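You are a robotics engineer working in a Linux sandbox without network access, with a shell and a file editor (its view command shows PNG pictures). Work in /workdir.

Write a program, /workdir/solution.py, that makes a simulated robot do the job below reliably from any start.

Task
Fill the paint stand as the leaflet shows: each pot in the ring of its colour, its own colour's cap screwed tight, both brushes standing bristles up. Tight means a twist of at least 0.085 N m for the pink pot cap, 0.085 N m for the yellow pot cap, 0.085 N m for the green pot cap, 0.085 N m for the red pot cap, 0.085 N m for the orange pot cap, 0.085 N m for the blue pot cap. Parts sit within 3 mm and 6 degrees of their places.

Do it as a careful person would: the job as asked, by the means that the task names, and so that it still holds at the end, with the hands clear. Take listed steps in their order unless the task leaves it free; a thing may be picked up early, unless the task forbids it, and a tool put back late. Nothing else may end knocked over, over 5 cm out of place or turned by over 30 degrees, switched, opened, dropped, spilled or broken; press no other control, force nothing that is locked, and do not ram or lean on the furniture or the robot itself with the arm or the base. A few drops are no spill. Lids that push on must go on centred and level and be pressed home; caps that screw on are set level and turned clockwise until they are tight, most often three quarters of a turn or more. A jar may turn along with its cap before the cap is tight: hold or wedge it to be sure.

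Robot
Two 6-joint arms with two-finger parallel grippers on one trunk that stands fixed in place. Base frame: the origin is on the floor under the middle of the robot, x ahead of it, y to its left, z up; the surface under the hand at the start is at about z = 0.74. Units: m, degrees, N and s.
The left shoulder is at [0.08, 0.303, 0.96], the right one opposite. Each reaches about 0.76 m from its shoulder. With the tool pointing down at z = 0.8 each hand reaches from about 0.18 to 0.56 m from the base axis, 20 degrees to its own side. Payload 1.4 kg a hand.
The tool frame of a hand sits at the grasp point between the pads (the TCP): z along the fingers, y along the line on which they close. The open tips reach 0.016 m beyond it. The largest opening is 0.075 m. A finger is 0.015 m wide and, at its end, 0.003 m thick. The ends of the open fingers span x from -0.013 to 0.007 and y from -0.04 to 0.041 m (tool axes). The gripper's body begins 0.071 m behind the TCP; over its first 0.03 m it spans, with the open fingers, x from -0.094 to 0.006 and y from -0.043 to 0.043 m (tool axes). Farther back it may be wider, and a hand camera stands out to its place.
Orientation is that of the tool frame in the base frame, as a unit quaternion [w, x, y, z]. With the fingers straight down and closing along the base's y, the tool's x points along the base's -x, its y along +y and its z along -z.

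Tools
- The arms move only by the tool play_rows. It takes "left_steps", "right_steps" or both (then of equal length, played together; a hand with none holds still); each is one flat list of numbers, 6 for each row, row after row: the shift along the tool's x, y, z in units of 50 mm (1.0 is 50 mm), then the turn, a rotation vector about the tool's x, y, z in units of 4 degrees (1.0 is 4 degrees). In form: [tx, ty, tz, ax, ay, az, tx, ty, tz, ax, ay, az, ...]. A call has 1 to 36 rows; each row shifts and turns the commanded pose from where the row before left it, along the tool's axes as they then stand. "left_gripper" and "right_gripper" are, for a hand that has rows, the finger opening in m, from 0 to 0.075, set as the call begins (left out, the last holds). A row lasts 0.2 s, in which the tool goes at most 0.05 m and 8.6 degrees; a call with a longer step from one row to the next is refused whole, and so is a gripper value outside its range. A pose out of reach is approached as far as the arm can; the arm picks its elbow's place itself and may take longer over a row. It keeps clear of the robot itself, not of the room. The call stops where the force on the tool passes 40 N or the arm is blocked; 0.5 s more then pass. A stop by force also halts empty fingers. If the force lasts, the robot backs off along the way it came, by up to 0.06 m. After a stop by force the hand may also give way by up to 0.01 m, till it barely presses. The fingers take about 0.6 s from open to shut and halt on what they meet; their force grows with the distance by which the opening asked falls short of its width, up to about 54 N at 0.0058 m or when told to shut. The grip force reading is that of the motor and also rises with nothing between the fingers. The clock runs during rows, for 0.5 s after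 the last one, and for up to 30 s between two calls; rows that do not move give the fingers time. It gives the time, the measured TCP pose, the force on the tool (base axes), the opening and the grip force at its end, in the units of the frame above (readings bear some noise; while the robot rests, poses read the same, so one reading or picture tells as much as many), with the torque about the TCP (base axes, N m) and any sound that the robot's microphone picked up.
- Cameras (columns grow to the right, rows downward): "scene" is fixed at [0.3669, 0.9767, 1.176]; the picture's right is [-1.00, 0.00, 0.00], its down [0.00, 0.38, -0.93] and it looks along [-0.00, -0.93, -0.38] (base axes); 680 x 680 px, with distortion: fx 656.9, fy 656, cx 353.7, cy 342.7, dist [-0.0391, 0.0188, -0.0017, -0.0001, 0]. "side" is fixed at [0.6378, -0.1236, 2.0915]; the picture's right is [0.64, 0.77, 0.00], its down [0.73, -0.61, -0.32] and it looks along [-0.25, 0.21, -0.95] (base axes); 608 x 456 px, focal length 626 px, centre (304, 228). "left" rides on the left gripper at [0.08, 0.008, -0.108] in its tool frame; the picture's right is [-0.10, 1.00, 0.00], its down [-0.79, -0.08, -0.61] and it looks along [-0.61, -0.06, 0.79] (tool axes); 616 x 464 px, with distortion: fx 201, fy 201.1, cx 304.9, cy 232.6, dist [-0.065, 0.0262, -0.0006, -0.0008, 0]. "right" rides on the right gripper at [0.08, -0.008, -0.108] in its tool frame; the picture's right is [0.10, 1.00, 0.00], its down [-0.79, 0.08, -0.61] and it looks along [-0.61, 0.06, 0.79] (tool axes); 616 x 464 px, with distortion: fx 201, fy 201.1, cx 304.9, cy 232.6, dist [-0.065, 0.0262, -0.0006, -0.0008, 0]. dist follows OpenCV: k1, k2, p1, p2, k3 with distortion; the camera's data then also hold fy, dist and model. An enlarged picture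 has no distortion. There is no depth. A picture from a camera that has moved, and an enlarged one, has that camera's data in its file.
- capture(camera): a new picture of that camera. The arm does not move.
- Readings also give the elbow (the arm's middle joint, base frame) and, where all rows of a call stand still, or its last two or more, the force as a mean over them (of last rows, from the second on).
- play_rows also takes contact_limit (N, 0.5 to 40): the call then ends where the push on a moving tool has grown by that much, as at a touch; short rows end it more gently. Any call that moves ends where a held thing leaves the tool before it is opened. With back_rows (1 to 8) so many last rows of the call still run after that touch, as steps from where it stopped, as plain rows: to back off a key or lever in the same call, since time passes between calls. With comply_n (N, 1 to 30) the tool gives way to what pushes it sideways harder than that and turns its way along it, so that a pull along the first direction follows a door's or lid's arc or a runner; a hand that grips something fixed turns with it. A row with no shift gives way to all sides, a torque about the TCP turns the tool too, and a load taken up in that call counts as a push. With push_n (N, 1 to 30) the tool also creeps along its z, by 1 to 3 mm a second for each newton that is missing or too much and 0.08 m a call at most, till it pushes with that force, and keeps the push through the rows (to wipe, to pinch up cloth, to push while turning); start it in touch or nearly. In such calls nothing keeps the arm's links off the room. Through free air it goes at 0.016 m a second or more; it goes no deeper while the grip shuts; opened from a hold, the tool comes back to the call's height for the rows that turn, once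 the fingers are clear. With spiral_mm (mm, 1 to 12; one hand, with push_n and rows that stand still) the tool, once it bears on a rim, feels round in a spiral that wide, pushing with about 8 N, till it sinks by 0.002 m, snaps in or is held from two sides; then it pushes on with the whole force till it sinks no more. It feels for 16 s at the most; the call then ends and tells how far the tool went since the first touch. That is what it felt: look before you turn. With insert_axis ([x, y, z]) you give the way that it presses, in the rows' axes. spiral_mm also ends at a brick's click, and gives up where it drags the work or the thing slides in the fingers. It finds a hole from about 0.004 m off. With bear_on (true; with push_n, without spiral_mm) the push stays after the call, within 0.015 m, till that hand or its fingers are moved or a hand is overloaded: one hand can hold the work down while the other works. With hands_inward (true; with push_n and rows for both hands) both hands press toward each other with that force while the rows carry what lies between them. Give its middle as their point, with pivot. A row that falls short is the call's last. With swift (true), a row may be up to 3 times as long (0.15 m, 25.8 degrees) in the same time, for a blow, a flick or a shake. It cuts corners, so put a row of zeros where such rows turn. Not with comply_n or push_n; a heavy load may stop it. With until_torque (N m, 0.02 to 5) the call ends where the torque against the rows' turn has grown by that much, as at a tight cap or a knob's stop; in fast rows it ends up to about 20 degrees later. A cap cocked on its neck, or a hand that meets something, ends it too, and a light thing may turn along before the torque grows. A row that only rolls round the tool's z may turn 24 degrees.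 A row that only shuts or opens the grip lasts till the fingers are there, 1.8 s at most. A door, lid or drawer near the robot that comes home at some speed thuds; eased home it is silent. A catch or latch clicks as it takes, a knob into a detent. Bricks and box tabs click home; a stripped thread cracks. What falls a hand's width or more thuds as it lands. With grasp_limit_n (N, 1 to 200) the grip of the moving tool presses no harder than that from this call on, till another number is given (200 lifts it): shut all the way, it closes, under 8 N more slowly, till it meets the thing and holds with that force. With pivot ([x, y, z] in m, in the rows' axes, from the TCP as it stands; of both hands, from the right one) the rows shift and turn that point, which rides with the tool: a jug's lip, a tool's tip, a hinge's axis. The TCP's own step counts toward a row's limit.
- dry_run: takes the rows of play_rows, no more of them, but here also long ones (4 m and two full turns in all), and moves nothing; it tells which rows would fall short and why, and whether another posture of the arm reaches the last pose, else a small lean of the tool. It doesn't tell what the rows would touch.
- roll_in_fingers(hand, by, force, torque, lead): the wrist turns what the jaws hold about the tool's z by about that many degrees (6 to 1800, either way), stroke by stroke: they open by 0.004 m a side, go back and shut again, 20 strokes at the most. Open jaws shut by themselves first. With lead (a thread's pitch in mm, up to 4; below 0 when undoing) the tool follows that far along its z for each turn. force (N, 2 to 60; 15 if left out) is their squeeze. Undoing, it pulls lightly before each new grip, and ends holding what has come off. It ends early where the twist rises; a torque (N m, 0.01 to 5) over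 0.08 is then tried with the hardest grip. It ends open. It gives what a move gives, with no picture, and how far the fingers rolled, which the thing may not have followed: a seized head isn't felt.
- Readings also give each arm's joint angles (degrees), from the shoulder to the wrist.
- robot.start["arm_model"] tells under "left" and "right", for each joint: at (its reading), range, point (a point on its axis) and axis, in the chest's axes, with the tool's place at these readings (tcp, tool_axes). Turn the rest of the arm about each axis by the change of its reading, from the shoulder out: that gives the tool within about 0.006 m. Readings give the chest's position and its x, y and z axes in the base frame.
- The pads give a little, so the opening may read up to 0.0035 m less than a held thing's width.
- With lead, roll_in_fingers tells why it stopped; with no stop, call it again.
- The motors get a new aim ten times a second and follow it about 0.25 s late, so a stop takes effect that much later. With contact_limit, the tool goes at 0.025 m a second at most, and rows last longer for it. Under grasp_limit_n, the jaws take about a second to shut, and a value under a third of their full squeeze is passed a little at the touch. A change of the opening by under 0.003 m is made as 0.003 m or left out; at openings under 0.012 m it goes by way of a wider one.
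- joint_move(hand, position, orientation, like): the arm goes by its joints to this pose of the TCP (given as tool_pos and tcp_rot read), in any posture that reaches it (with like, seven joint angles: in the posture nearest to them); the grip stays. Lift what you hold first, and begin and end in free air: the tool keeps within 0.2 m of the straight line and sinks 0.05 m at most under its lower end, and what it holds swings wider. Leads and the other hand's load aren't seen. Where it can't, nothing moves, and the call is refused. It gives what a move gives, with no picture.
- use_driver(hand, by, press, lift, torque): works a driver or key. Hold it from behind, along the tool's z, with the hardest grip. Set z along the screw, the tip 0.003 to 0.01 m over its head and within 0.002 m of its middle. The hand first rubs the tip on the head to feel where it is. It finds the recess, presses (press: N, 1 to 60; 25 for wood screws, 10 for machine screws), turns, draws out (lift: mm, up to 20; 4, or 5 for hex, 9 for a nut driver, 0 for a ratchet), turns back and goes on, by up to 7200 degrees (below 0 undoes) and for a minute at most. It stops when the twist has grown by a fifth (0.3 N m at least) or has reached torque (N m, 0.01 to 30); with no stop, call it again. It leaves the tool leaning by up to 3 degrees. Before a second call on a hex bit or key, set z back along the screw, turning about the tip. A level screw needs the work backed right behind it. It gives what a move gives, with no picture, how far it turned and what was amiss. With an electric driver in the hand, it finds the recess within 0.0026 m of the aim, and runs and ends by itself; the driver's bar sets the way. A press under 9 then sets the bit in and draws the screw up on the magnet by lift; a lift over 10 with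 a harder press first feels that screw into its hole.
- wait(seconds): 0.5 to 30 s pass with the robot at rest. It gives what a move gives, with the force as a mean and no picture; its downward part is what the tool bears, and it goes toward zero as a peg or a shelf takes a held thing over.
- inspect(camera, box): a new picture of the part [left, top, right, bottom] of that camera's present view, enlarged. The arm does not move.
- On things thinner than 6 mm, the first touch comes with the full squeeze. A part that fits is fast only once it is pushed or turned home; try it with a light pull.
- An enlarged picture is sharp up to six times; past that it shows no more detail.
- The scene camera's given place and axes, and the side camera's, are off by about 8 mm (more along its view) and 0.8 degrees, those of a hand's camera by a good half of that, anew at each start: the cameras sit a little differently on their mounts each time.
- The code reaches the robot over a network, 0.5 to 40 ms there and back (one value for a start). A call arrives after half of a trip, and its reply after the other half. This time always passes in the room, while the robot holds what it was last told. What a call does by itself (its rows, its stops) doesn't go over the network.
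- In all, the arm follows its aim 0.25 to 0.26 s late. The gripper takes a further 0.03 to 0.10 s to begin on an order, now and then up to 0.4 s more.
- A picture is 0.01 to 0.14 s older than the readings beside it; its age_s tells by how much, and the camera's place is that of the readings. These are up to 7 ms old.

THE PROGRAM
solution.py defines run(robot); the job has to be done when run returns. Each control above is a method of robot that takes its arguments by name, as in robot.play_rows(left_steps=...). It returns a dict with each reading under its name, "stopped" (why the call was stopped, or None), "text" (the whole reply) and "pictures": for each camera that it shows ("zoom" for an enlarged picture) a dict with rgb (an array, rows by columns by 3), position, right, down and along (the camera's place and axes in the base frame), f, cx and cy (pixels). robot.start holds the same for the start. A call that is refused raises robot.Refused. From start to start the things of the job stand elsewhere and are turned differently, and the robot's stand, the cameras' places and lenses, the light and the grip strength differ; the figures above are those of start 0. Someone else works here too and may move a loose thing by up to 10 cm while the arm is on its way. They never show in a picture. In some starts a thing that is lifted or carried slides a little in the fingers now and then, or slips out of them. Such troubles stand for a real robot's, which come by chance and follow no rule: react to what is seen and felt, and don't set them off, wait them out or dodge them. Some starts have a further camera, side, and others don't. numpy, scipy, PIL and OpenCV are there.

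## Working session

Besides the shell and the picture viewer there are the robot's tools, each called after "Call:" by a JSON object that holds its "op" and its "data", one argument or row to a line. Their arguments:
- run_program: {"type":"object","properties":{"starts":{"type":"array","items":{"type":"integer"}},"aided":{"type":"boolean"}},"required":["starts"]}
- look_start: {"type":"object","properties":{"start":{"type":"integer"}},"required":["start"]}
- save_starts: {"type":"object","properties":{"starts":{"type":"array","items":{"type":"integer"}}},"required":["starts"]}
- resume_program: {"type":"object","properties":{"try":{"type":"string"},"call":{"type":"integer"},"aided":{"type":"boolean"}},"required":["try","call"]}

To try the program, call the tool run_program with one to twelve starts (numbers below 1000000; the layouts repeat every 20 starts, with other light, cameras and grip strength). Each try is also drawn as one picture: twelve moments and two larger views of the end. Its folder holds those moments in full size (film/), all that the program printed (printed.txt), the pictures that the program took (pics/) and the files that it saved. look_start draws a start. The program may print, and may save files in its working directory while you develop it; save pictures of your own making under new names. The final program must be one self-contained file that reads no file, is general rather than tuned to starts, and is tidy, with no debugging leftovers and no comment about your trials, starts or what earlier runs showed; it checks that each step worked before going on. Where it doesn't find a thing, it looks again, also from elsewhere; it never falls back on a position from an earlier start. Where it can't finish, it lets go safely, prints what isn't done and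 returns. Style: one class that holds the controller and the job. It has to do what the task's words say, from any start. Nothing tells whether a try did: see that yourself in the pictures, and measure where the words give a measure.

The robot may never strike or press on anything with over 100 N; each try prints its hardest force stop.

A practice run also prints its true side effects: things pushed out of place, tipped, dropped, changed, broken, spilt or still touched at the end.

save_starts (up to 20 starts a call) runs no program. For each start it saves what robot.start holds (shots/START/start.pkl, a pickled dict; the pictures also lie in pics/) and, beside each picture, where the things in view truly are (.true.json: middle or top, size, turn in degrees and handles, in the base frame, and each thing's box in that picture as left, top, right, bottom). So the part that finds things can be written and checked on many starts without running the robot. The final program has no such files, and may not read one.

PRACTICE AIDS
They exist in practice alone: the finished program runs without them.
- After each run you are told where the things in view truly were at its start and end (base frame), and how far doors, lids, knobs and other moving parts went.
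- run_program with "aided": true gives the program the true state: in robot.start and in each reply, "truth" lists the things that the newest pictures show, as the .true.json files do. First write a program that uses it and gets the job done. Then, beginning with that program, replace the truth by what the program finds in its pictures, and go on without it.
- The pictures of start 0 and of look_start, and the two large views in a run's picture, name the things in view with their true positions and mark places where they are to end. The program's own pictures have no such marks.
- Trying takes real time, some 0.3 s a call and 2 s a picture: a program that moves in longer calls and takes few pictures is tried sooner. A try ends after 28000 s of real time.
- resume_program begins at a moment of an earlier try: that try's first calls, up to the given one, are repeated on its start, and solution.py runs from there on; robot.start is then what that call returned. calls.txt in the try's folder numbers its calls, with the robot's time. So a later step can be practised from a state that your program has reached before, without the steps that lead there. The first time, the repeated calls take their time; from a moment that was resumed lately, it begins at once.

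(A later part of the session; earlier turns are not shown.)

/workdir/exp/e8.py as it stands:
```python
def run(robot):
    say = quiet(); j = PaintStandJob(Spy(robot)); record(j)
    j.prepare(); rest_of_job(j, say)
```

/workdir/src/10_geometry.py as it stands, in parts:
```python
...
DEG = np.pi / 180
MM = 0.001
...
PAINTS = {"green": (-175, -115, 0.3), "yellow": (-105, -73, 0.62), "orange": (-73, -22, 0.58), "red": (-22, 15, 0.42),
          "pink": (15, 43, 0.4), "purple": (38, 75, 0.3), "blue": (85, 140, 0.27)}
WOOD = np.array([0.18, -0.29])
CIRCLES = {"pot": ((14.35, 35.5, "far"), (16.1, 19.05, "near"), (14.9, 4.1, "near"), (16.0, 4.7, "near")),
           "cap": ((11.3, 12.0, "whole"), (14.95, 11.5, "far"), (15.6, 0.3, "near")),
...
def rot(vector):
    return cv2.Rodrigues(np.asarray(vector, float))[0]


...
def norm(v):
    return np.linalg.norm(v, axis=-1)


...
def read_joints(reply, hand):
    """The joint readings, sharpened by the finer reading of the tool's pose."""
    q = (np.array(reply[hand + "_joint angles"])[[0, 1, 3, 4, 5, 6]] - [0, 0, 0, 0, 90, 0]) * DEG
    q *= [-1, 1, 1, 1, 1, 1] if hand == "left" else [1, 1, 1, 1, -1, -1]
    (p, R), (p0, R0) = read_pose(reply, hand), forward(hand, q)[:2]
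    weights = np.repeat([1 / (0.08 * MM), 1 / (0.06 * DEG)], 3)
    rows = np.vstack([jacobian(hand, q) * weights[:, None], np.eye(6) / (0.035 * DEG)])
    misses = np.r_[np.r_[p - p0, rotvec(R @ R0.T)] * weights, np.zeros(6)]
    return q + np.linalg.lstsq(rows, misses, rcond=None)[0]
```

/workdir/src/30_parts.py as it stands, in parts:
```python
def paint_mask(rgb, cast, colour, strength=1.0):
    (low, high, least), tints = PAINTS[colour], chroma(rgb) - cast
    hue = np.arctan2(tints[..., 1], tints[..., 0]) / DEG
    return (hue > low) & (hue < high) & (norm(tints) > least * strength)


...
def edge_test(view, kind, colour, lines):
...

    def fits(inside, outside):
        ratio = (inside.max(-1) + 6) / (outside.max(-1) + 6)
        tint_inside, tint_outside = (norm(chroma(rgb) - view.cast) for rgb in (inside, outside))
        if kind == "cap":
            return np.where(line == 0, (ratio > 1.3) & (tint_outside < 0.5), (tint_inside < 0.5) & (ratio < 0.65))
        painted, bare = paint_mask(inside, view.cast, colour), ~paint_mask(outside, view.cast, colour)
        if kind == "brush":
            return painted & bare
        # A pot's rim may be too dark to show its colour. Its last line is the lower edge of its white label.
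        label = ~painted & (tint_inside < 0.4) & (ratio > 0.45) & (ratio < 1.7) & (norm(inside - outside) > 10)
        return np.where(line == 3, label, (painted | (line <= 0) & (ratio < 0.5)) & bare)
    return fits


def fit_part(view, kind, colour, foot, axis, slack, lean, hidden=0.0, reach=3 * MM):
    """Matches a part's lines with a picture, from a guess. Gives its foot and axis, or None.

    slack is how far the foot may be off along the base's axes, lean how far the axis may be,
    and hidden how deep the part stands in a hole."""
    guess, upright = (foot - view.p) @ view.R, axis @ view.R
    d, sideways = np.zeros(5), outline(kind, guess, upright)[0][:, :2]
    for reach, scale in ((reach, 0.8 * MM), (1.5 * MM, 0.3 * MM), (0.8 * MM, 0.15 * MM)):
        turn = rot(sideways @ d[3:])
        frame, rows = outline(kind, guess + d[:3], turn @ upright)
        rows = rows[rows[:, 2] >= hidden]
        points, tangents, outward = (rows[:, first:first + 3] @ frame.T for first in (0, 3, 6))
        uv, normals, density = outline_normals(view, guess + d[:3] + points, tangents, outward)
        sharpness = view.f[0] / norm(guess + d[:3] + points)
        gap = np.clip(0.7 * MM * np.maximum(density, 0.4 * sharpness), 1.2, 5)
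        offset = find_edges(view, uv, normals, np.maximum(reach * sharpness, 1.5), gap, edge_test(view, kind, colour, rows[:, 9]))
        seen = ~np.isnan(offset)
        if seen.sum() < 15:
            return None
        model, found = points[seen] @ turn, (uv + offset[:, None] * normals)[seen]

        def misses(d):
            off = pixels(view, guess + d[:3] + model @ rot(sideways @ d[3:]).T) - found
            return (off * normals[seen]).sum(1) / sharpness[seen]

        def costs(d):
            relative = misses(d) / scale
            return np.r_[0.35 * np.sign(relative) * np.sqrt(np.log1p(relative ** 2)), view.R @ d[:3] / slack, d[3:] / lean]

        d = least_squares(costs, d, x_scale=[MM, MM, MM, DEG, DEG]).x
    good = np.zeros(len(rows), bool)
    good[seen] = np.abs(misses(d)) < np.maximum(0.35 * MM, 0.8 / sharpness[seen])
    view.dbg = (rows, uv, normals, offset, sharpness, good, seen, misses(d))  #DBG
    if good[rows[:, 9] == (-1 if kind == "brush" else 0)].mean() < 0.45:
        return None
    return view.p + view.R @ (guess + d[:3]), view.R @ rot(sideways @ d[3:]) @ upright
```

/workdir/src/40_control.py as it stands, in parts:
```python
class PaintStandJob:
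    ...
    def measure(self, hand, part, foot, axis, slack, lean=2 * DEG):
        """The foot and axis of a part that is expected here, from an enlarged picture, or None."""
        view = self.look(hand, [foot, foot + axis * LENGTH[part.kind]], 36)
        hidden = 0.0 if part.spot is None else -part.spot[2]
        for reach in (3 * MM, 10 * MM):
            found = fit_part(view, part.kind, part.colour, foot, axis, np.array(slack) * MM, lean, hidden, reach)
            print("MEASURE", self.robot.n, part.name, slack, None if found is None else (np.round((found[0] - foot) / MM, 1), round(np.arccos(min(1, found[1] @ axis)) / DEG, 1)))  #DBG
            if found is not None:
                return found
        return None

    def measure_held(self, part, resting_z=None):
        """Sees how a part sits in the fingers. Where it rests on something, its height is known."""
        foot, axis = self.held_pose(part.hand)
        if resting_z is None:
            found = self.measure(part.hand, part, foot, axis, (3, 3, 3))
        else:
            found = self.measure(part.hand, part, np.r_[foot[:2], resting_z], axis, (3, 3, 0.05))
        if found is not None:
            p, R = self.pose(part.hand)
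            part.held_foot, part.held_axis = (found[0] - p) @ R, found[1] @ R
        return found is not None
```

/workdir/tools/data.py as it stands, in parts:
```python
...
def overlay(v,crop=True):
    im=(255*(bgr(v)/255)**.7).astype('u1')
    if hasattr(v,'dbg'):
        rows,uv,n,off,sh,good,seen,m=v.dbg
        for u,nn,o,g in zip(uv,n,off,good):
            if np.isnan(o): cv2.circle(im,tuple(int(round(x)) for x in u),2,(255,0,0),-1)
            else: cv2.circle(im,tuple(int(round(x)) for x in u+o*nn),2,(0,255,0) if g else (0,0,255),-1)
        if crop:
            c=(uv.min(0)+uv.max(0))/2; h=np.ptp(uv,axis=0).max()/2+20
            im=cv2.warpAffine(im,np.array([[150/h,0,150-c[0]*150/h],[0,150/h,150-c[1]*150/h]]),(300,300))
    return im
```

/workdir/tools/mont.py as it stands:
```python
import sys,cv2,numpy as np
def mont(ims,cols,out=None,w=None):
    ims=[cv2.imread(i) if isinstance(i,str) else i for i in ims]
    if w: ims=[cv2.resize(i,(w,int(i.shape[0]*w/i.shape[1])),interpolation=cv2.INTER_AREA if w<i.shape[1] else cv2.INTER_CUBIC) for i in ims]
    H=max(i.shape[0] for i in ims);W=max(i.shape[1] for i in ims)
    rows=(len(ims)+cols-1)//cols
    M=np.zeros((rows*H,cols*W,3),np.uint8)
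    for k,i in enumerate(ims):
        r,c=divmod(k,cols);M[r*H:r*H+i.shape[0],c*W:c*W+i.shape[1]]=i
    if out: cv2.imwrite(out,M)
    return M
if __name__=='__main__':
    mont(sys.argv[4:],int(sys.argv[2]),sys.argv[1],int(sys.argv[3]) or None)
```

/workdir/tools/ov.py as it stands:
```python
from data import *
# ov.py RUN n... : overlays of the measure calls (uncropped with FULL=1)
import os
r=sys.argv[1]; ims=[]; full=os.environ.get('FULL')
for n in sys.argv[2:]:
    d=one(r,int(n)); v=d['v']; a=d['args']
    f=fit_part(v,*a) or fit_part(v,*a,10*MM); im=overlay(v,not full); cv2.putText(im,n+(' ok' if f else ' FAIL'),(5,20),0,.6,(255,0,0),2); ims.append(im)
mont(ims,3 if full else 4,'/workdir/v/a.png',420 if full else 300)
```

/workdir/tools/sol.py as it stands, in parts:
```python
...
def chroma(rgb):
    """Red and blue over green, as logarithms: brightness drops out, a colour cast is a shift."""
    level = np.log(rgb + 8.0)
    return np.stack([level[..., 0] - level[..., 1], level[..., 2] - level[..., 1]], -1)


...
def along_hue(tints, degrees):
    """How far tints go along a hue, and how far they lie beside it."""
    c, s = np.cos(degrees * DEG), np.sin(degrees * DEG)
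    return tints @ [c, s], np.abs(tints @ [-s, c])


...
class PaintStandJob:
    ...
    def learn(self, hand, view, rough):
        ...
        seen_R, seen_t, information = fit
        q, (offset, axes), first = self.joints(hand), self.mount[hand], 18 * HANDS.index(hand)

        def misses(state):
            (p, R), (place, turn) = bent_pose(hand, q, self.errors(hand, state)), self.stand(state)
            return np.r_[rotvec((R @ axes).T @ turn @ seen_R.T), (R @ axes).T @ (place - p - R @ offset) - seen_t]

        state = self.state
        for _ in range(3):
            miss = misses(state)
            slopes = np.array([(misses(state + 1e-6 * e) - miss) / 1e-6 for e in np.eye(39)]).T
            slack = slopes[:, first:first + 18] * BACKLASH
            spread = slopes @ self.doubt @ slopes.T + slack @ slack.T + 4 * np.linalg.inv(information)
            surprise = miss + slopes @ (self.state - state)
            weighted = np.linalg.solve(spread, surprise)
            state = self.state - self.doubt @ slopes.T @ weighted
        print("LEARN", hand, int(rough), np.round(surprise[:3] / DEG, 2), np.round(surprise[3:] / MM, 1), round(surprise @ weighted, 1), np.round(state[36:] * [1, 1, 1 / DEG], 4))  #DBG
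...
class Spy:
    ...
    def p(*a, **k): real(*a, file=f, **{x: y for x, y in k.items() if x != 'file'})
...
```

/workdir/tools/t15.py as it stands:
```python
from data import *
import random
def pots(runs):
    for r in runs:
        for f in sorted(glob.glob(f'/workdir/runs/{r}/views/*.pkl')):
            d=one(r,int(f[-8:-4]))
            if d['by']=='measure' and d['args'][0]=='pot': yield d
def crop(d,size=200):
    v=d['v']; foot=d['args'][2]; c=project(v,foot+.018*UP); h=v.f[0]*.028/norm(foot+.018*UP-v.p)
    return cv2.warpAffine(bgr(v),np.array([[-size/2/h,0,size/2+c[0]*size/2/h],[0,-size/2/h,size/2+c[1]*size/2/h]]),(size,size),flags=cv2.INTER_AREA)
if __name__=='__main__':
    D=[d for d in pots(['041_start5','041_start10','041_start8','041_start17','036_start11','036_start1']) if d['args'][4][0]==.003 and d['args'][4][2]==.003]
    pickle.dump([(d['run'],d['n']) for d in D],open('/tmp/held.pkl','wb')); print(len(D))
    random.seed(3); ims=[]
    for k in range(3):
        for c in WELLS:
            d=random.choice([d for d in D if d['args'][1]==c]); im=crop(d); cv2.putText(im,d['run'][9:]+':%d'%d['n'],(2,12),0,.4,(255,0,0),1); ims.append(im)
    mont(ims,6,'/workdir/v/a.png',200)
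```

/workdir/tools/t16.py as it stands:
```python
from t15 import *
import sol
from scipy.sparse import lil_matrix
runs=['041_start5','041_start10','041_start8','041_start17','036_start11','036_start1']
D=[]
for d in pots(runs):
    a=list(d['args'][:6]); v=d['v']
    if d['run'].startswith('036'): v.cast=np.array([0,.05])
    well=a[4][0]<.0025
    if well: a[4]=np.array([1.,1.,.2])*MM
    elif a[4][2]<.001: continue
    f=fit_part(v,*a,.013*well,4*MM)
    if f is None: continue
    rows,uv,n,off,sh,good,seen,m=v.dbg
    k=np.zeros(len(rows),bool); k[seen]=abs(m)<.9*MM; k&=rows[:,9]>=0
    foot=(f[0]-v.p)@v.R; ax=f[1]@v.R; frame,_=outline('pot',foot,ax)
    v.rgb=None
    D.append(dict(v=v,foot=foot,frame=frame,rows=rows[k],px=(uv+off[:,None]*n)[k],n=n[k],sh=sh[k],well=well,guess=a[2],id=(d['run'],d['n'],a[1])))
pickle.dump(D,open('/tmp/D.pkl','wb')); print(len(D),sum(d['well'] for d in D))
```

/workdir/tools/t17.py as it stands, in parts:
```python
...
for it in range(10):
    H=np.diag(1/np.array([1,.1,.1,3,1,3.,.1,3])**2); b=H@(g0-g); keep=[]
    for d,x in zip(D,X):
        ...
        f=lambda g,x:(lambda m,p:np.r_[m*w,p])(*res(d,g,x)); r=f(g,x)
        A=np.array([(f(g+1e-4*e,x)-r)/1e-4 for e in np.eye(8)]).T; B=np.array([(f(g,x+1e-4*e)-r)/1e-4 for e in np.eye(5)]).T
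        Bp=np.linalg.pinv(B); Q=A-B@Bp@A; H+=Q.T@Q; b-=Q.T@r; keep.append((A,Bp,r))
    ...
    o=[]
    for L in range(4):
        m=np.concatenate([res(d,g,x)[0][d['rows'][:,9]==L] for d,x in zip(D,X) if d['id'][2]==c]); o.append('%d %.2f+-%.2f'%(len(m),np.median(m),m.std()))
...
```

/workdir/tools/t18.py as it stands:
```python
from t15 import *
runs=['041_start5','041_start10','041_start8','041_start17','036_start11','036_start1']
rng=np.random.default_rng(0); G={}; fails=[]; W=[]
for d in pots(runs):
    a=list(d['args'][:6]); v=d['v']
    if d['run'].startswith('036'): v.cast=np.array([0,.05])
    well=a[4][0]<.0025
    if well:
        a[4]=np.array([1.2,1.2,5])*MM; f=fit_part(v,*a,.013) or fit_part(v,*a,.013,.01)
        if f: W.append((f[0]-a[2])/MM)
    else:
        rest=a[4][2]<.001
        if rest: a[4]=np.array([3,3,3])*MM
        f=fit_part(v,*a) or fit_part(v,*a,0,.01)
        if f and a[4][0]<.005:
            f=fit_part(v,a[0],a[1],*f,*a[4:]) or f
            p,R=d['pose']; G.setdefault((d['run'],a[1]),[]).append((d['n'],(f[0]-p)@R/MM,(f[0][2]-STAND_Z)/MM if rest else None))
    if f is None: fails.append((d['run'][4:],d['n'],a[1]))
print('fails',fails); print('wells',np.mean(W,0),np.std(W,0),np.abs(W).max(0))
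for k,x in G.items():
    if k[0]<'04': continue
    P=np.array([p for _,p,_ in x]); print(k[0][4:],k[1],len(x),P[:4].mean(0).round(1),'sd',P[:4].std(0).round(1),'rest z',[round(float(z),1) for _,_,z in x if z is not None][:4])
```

```bash
cd /workdir && cat >> tools/t18.py <<'E'
for k in (('041_start5','yellow'),('041_start5','pink'),('041_start5','blue'),('041_start10','pink'),('041_start10','blue'),('041_start17','blue')):
    print(k,*[(n,int(round(p[0])),int(round(p[2]))) for n,p,_ in G[k]])
E
python3 tools/t18.py | tail -6;  python3 tools/ov.py 041_start5 181 184 187 190 && cp v/a.png v/a1.png && python3 tools/ov.py 041_start10 123 126 129 132 && python3 tools/mont.py v/a.png 1 1200 v/a1.png v/a.png
```

```text
('041_start5', 'yellow') (91, 3, 34) (94, 3, 34) (108, 5, 30) (111, 5, 30) (114, 5, 30)
('041_start5', 'pink') (131, 4, 31) (134, 4, 31) (148, 11, 29) (151, 7, 34) (154, 6, 34) (157, 6, 34) (162, 10, 31)
('041_start5', 'blue') (181, 14, 27) (184, 7, 34) (187, 7, 34) (190, 7, 34) (195, 6, 35) (200, 8, 34) (205, 12, 29) (210, 11, 30) (215, 11, 30) (218, 10, 32) (221, 12, 29) (224, 15, 26)
('041_start10', 'pink') (123, 18, 23) (126, 14, 28) (129, 12, 30) (132, 19, 23) (137, 19, 23) (142, 19, 23) (147, 19, 23) (152, 19, 23) (157, 19, 22) (160, 19, 22) (163, 14, 28) (166, 21, 21) (171, 23, 18) (176, 23, 19)
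('041_start10', 'blue') (194, 15, 28) (197, 16, 30) (211, 13, 27) (214, 14, 26) (217, 12, 28)
('041_start17', 'blue') (153, 4, 28) (156, 1, 35) (159, 5, 30)
```

View /workdir/v/a.png

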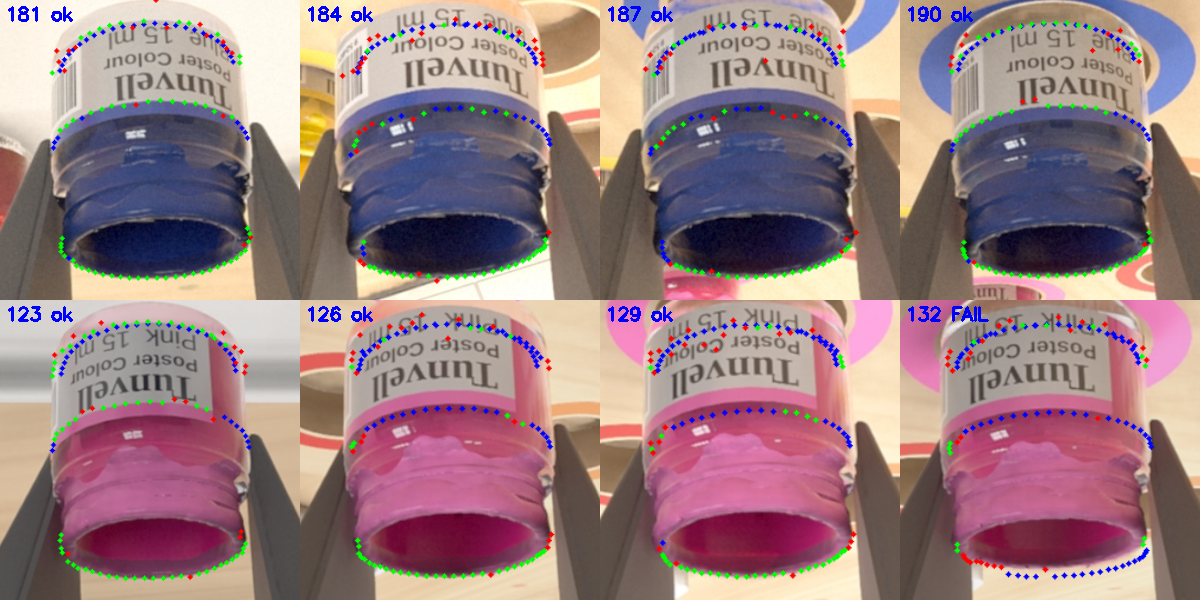

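```bash
cd /workdir && python3 - <<'E'
def sub(path, old, new, count=1):
    s = open(path).read(); assert old in s, (path, old); open(path, 'w').write(s.replace(old, new, count))
def between(path, start, end, new):
    s = open(path).read(); a = s.index(start); b = s.index(end, a) if end else len(s); open(path, 'w').write(s[:a] + new + s[b:])
p, c = 'src/30_parts.py', 'src/40_control.py'
between(p, 'def fit_part', '    guess, upright', '''def match_lines(view, kind, colour, foot, axis, slack, lean, hidden, reaches):
    """Draws a part's lines onto the edges in a picture, looking less far round them at each pass.

    Gives the count of points that match (0 if the main lines do not), the foot and the axis."""
''')
sub(p, '''    for reach, scale in ((reach, 0.8 * MM), (1.5 * MM, 0.3 * MM), (0.8 * MM, 0.15 * MM)):
''', '''    for reach in reaches:
''')
sub(p, 'relative = misses(d) / scale', 'relative = misses(d) / (0.22 * reach)')
sub(p, '''        if seen.sum() < 15:
            return None
''', '''        if seen.sum() < 15:
            return 0, foot, axis
''')
between(p, '    view.dbg = ', None, '''    view.dbgs = getattr(view, "dbgs", []) + [(rows, uv, normals, offset, sharpness, good, seen, misses(d))]  #DBG
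    shares = {line: good[rows[:, 9] == line].mean() for line in set(rows[:, 9])}
    sound = shares[-1 if kind == "brush" else 0] > 0.45 and (kind != "pot" or hidden or shares[1] + shares[2] > 0.3)
    return good.sum() * sound, view.p + view.R @ (guess + d[:3]), view.R @ rot(sideways @ d[3:]) @ upright


def fit_part(view, kind, colour, foot, axis, slack, lean, hidden=0.0):
    """A part's foot and axis as a picture shows them, from a guess, or None.

    slack is how far the foot may be off along the base's axes, lean how far the axis may be,
    and hidden how deep the part stands in a hole."""
    reaches = np.array([10, 6, 3, 1.5, 0.8]) * MM
    fits = [match_lines(view, kind, colour, foot, axis, slack, lean, hidden, reaches[first:]) for first in (2, 1, 0)]
    count, foot, axis = max(fits, key=lambda fit: fit[0])
    return (foot, axis) if count else None
''')
sub(c, '''        for reach in (3 * MM, 10 * MM):
            found = fit_part(view, part.kind, part.colour, foot, axis, np.array(slack) * MM, lean, hidden, reach)
            print("MEASURE", self.robot.n, part.name, slack, None if found is None else (np.round((found[0] - foot) / MM, 1), round(np.arccos(min(1, found[1] @ axis)) / DEG, 1)))  #DBG
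            if found is not None:
                return found
        return None
''', '''        found = fit_part(view, part.kind, part.colour, foot, axis, np.array(slack) * MM, lean, hidden)
        print("MEASURE", self.robot.n, part.name, slack, None if found is None else (np.round((found[0] - foot) / MM, 1), round(np.arccos(min(1, found[1] @ axis)) / DEG, 1)))  #DBG
        return found
''')
sub(c, 'foot, axis, (3, 3, 3))', 'foot, axis, (5, 5, 5), 3 * DEG)')
sub('src/10_geometry.py', '((14.35, 35.5, "far"), (16.1, 19.05, "near"), (14.9, 4.1, "near"), (16.0, 4.7, "near"))', '((14.35, 35.5, "far"), (16.1, 19.05, "near"), (15.1, 4.3, "near"), (16.0, 4.7, "near"))')
sub('tools/data.py', "    if hasattr(v,'dbg'):\n        rows,uv,n,off,sh,good,seen,m=v.dbg", "    if hasattr(v,'dbgs'):\n        rows,uv,n,off,sh,good,seen,m=max(v.dbgs,key=lambda d:d[5].sum())")
sub('tools/ov.py', "f=fit_part(v,*a) or fit_part(v,*a,10*MM)", "f=fit_part(v,*a)")
sub('tools/t18.py', " or fit_part(v,*a,.013,.01)", "")
sub('tools/t18.py', " or fit_part(v,*a,0,.01)", "")
sub('tools/t18.py', "        if rest: a[4]=np.array([3,3,3])*MM\n", "        held=a[4][0]<.006\n        if held: a[4]=np.array([5,5,5])*MM; a[5]=3*DEG\n")
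sub('tools/t18.py', "if f and a[4][0]<.005:\n            f=fit_part(v,a[0],a[1],*f,*a[4:]) or f", "if f and held:")
E
tools/build.sh exp/e8.py; time python3 tools/t18.py
```

```text
fails [('start5', 63, 'green'), ('start5', 65, 'green'), ('start5', 72, 'green'), ('start5', 236, 'blue'), ('start5', 239, 'blue'), ('start10', 129, 'pink'), ('start10', 163, 'pink'), ('start10', 205, 'blue'), ('start10', 207, 'blue'), ('start8', 76, 'yellow'), ('start8', 120, 'blue'), ('start8', 148, 'orange'), ('start17', 63, 'green'), ('start17', 65, 'green'), ('start17', 69, 'green'), ('start17', 72, 'green'), ('start17', 75, 'green'), ('start17', 156, 'blue'), ('start11', 101, 'yellow'), ('start11', 132, 'pink'), ('start11', 182, 'orange'), ('start1', 169, 'orange')]
wells [-0.0418 -0.0363  0.07  ] [0.3549 0.3362 0.9106] [1.0769 0.9269 7.6009]
start5 green 2 [13.3  0.  29. ] sd [0.2 0.1 0.2] rest z []
start5 yellow 5 [ 4.1  0.1 31.8] sd [1.2 0.1 1.8] rest z []
start5 pink 7 [ 7.3  0.1 30.1] sd [3.2 0.2 0.9] rest z [0.1, -0.1]
start5 blue 12 [12.5  0.3 28.3] sd [2.6 0.3 2.7] rest z [-0.6, -0.5, -0.7, -0.7]
start10 green 3 [13.8 -0.1 29.8] sd [0.2 0.1 0.3] rest z []
start10 yellow 3 [12.4  0.2 29. ] sd [0.3 0.  0.4] rest z []
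start10 pink 12 [18.5 -0.2 23.1] sd [0.5 0.1 0.2] rest z [-0.5, -0.5, -0.4, -0.5]
start10 blue 5 [14.4  0.1 28.1] sd [1.3 0.1 1.4] rest z []
start10 orange 3 [16.1 -0.1 26.7] sd [0.2 0.1 0.3] rest z []
start10 red 3 [20.3  0.2 24.7] sd [0.1 0.1 0.2] rest z []
start8 green 3 [ 0.2 -0.1 32.5] sd [0.2 0.1 0.1] rest z []
start8 yellow 3 [ 5.  -0.1 29.9] sd [0.1 0.1 0.1] rest z []
start8 pink 3 [ 3.5 -0.1 32. ] sd [0.  0.1 0. ] rest z []
start8 blue 3 [ 1.6 -0.1 32.7] sd [0.1 0.  0.1] rest z []
start8 orange 2 [-3.9 -0.4 34.3] sd [0.1 0.1 0. ] rest z []
start8 red 3 [ 1.8  0.1 30.8] sd [0.1 0.  0. ] rest z []
start17 yellow 4 [ 5.5 -0.1 31.8] sd [0.4 0.1 0.5] rest z []
start17 pink 3 [ 5.4 -0.  31.8] sd [0.2 0.  0.2] rest z []
start17 blue 2 [ 4.4  0.2 28.8] sd [0.2 0.1 1.1] rest z []
start17 orange 3 [-0.5 -0.2 33. ] sd [0.1 0.  0.1] rest z []
start17 red 3 [ 5.1  0.1 29.1] sd [0.1 0.1 0.1] rest z []
('041_start5', 'yellow') (91, 3, 34) (94, 3, 34) (108, 5, 30) (111, 5, 30) (114, 5, 30)
('041_start5', 'pink') (131, 4, 31) (134, 4, 31) (148, 11, 29) (151, 10, 29) (154, 11, 29) (157, 11, 29) (162, 11, 29)
('041_start5', 'blue') (181, 14, 27) (184, 8, 33) (187, 14, 27) (190, 14, 26) (195, 14, 26) (200, 15, 26) (205, 15, 26) (210, 15, 26) (215, 15, 26) (218, 14, 27) (221, 14, 27) (224, 15, 26)
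('041_start10', 'pink') (123, 18, 23) (126, 18, 23) (132, 19, 23) (137, 19, 23) (142, 19, 22) (147, 19, 23) (152, 19, 23) (157, 19, 23) (160, 19, 23) (166, 21, 21) (171, 23, 19) (176, 22, 20)
('041_start10', 'blue') (194, 15, 28) (197, 16, 30) (211, 13, 27) (214, 13, 27) (217, 12, 28)
('041_start17', 'blue') (153, 4, 28) (159, 5, 30)
real	0m31.378s
user	0m31.297s
sys	0m0.228s
```

```bash
cd /workdir && python3 tools/ov.py 041_start17 63 69 75 156 && cp v/a.png v/a1.png && python3 tools/ov.py 041_start10 129 205 207 163 && cp v/a.png v/a2.png && python3 tools/ov.py 041_start8 76 120 148 && python3 tools/mont.py v/a.png 1 1100 v/a1.png v/a2.png v/a.png
```

```text
(no output)
```

View /workdir/v/a.png

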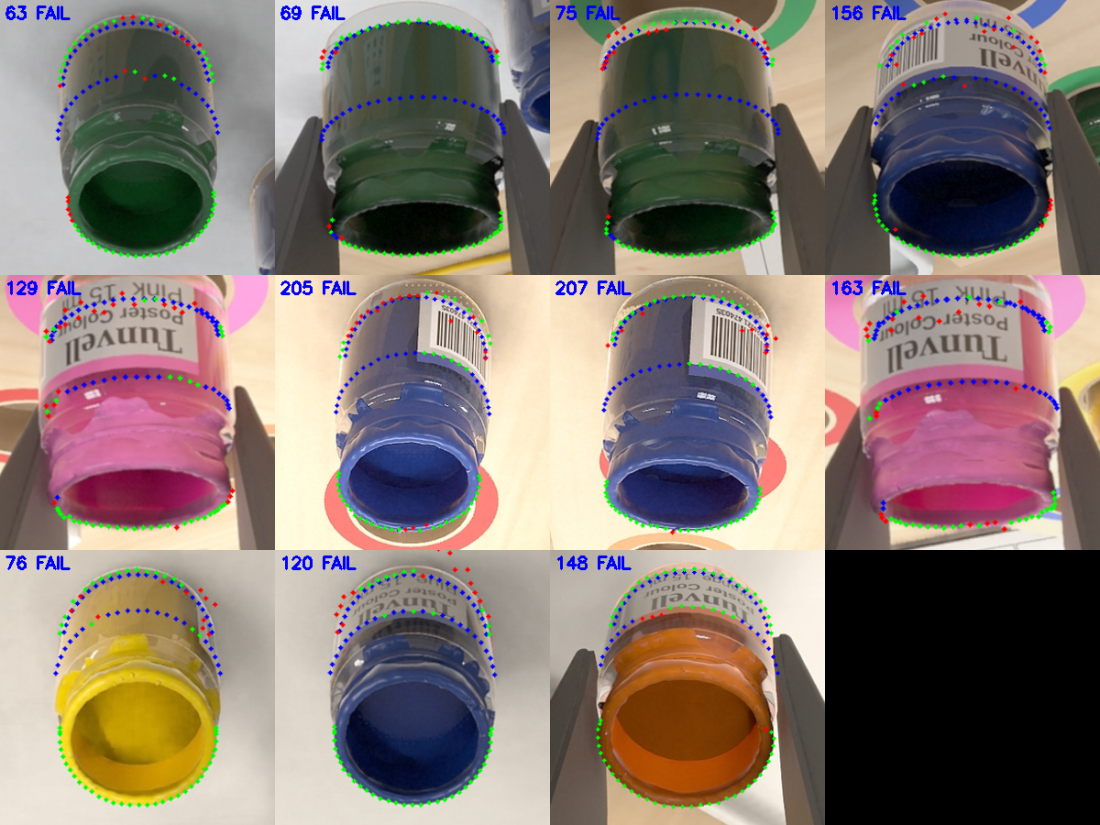

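```bash
cd /workdir && python3 - <<'E'
def sub(path, old, new, count=1):
    s = open(path).read(); assert old in s, (path, old); open(path, 'w').write(s.replace(old, new, count))
def between(path, start, end, new):
    s = open(path).read(); a = s.index(start); b = s.index(end, a) if end else len(s); open(path, 'w').write(s[:a] + new + s[b:])
g, p = 'src/10_geometry.py', 'src/30_parts.py'
sub(g, '(15.1, 4.3, "near"), (16.0, 4.7, "near"))', '(15.7, 4.55, "near"))')
between(p, '    def fits(inside, outside):', 'def match_lines', '''    def fits(inside, outside):
        ratio = (inside.max(-1) + 6) / (outside.max(-1) + 6)
        plain_inside, plain_outside = (norm(chroma(rgb) - view.cast) < 0.5 for rgb in (inside, outside))
        if kind == "cap":
            return np.where(line == 0, (ratio > 1.3) & plain_outside, plain_inside & (ratio < 0.65))
        painted, bare = paint_mask(inside, view.cast, colour), ~paint_mask(outside, view.cast, colour)
        if kind == "brush":
            return painted & bare
        # A pot's lines: its rim, the coloured band on its label, and the lower end of its label or paint.
        change = chroma(inside) - chroma(outside)
        along, beside = along_hue(change, np.mean(PAINTS[colour][:2]))
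        band = (along > np.maximum(0.2, beside)) & plain_outside & (ratio < 1.3)
        lettering = (ratio > 1.5) | (ratio < 0.6) & (norm(change) < 0.1)
        return np.select([line == 1, line == 2], [band, ~lettering & (norm(inside - outside) > 10)],
                         (painted | (ratio < 0.5)) & bare)
    return fits


''')
sub(p, 'shares[1] + shares[2] > 0.3', 'shares[1] + shares[2] > 0.4')
sub('tools/t17.py', '[1,.1,.1,3,1,3.,.1,3]', '[1,.1,.1,3,1,3.]')
sub('tools/t17.py', 'np.eye(8)', 'np.eye(6)')
sub('tools/t17.py', 'range(4)', 'range(3)')
sub('tools/t16.py', ',.013*well,4*MM)', ',.013*well)')
sub('tools/t16.py', '=v.dbg', '=max(v.dbgs,key=lambda d:d[5].sum())')
E
tools/build.sh exp/e8.py; python3 tools/t16.py && python3 tools/t17.py;  python3 tools/t18.py | grep -v "sd \[0.[0-3 ] 0.[0-3 ] 0.[0-3 ]\]"
```

```text
265 76
[14.3551 35.438  16.1013 18.906  15.7559  4.5235] [0.0211 0.0682 0.0321 0.0959 0.0374 0.1019]
green ['1349 0.00+-0.14', '613 0.01+-0.24', '631 -0.01+-0.33']
yellow ['1555 0.01+-0.16', '757 0.01+-0.33', '785 0.01+-0.34']
pink ['1470 -0.01+-0.22', '1052 -0.00+-0.28', '788 0.01+-0.33']
blue ['1373 0.00+-0.14', '876 -0.00+-0.21', '689 0.02+-0.37']
orange ['1038 0.01+-0.15', '669 0.01+-0.23', '509 0.00+-0.32']
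red ['1089 0.00+-0.15', '558 0.01+-0.26', '536 -0.01+-0.34']
fails [('start5', 232, 'blue'), ('start5', 236, 'blue'), ('start5', 239, 'blue')]
wells [-0.0568 -0.0498 -0.0195] [0.347  0.3249 0.2812] [1.0523 0.872  0.8141]
start5 yellow 5 [ 4.   0.1 31.9] sd [0.6 0.1 1.3] rest z []
start5 pink 7 [ 7.4 -0.  30. ] sd [3.4 0.4 1.1] rest z [-0.0, -0.1]
start10 green 3 [15.1  0.2 28.1] sd [0.9 0.2 1.2] rest z []
start10 yellow 3 [12.5  0.2 28.9] sd [0.4 0.  0.4] rest z []
start10 pink 14 [18.3 -0.  23.2] sd [0.4 0.2 0.2] rest z [-0.5, -0.5, -0.5, -0.4]
start10 blue 5 [14.4  0.1 28. ] sd [1.8 0.1 0.9] rest z []
start10 red 3 [20.6  0.2 24.3] sd [0.4 0.1 0.6] rest z []
start17 yellow 4 [ 5.6  0.1 31.7] sd [0.4 0.1 0.6] rest z []
start17 blue 3 [ 4.8  0.4 28.9] sd [0.1 0.2 1. ] rest z []
('041_start5', 'yellow') (91, 3, 33) (94, 3, 33) (108, 5, 31) (111, 5, 31) (114, 4, 31)
('041_start5', 'pink') (131, 4, 31) (134, 4, 31) (148, 11, 29) (151, 11, 29) (154, 11, 29) (157, 11, 29) (162, 11, 29)
('041_start5', 'blue') (181, 14, 27) (184, 14, 27) (187, 14, 27) (190, 15, 26) (195, 15, 26) (200, 15, 26) (205, 15, 26) (210, 15, 26) (215, 15, 26) (218, 15, 26) (221, 14, 26) (224, 15, 26)
('041_start10', 'pink') (123, 18, 23) (126, 18, 23) (129, 18, 23) (132, 19, 23) (137, 19, 23) (142, 19, 23) (147, 19, 22) (152, 19, 23) (157, 19, 22) (160, 19, 22) (163, 20, 22) (166, 21, 21) (171, 23, 18) (176, 23, 20)
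('041_start10', 'blue') (194, 16, 28) (197, 17, 29) (211, 13, 27) (214, 13, 27) (217, 13, 28)
('041_start17', 'blue') (153, 5, 28) (156, 5, 30) (159, 5, 30)
```

```bash
cd /workdir && ls && ls src tools exp runs | head -120 && wc -l src/*
```

```text
__pycache__
ck
exp
pics
runs
shots
solution.py
src
start0
tools
v
exp:
e1.py
e10.py
e2.py
e3.py
e4.py
e4a.py
e5.py
e6.py
e7.py
e8.py
e9.py
h.py
r.py

runs:
002_start3
003_start0
004_start0
004_start11
005_start0
006_start0
007_start0
008_start0
009_start0
010_start0
011_start0
012_start0
013_start0
014_start0
015_start0
016_start0
017_start0
018_start0
019_start0
020_start0
021_start0
022_start0
023_start0
024_start0
025_start0
026_start0
027_start0
028_start1
028_start13
028_start16
028_start2
028_start8
028_start9
029_start1
030_start13
030_start16
030_start22
030_start8
030_start9
031_start0
032_start10
032_start16
032_start21
033_start0
034_start0
035_start0
036_start1
036_start11
036_start5
037_start1
038_start1
039_start1
040_start1
041_start10
041_start17
041_start5
041_start8

src:
10_geometry.py
20_vision.py
30_parts.py
40_control.py
50_plan.py
60_job.py

tools:
__pycache__
build.sh
data.py
dev.py
kin.py
lay.py
lib0.py
log.sh
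mont.py
offplan.py
ov.py
res.sh
sol.py
t.py
t10.py
t11.py
t12.py
t13.py
t14.py
t15.py
t16.py
t17.py
t18.py
t2.py
t3.py
t4.py
t5.py
t6.py
t7.py
t8.py
t9.py
vis0.py
vw.py
  254 src/10_geometry.py
  215 src/20_vision.py
  163 src/30_parts.py
  332 src/40_control.py
  151 src/50_plan.py
  299 src/60_job.py
 1414 total
```

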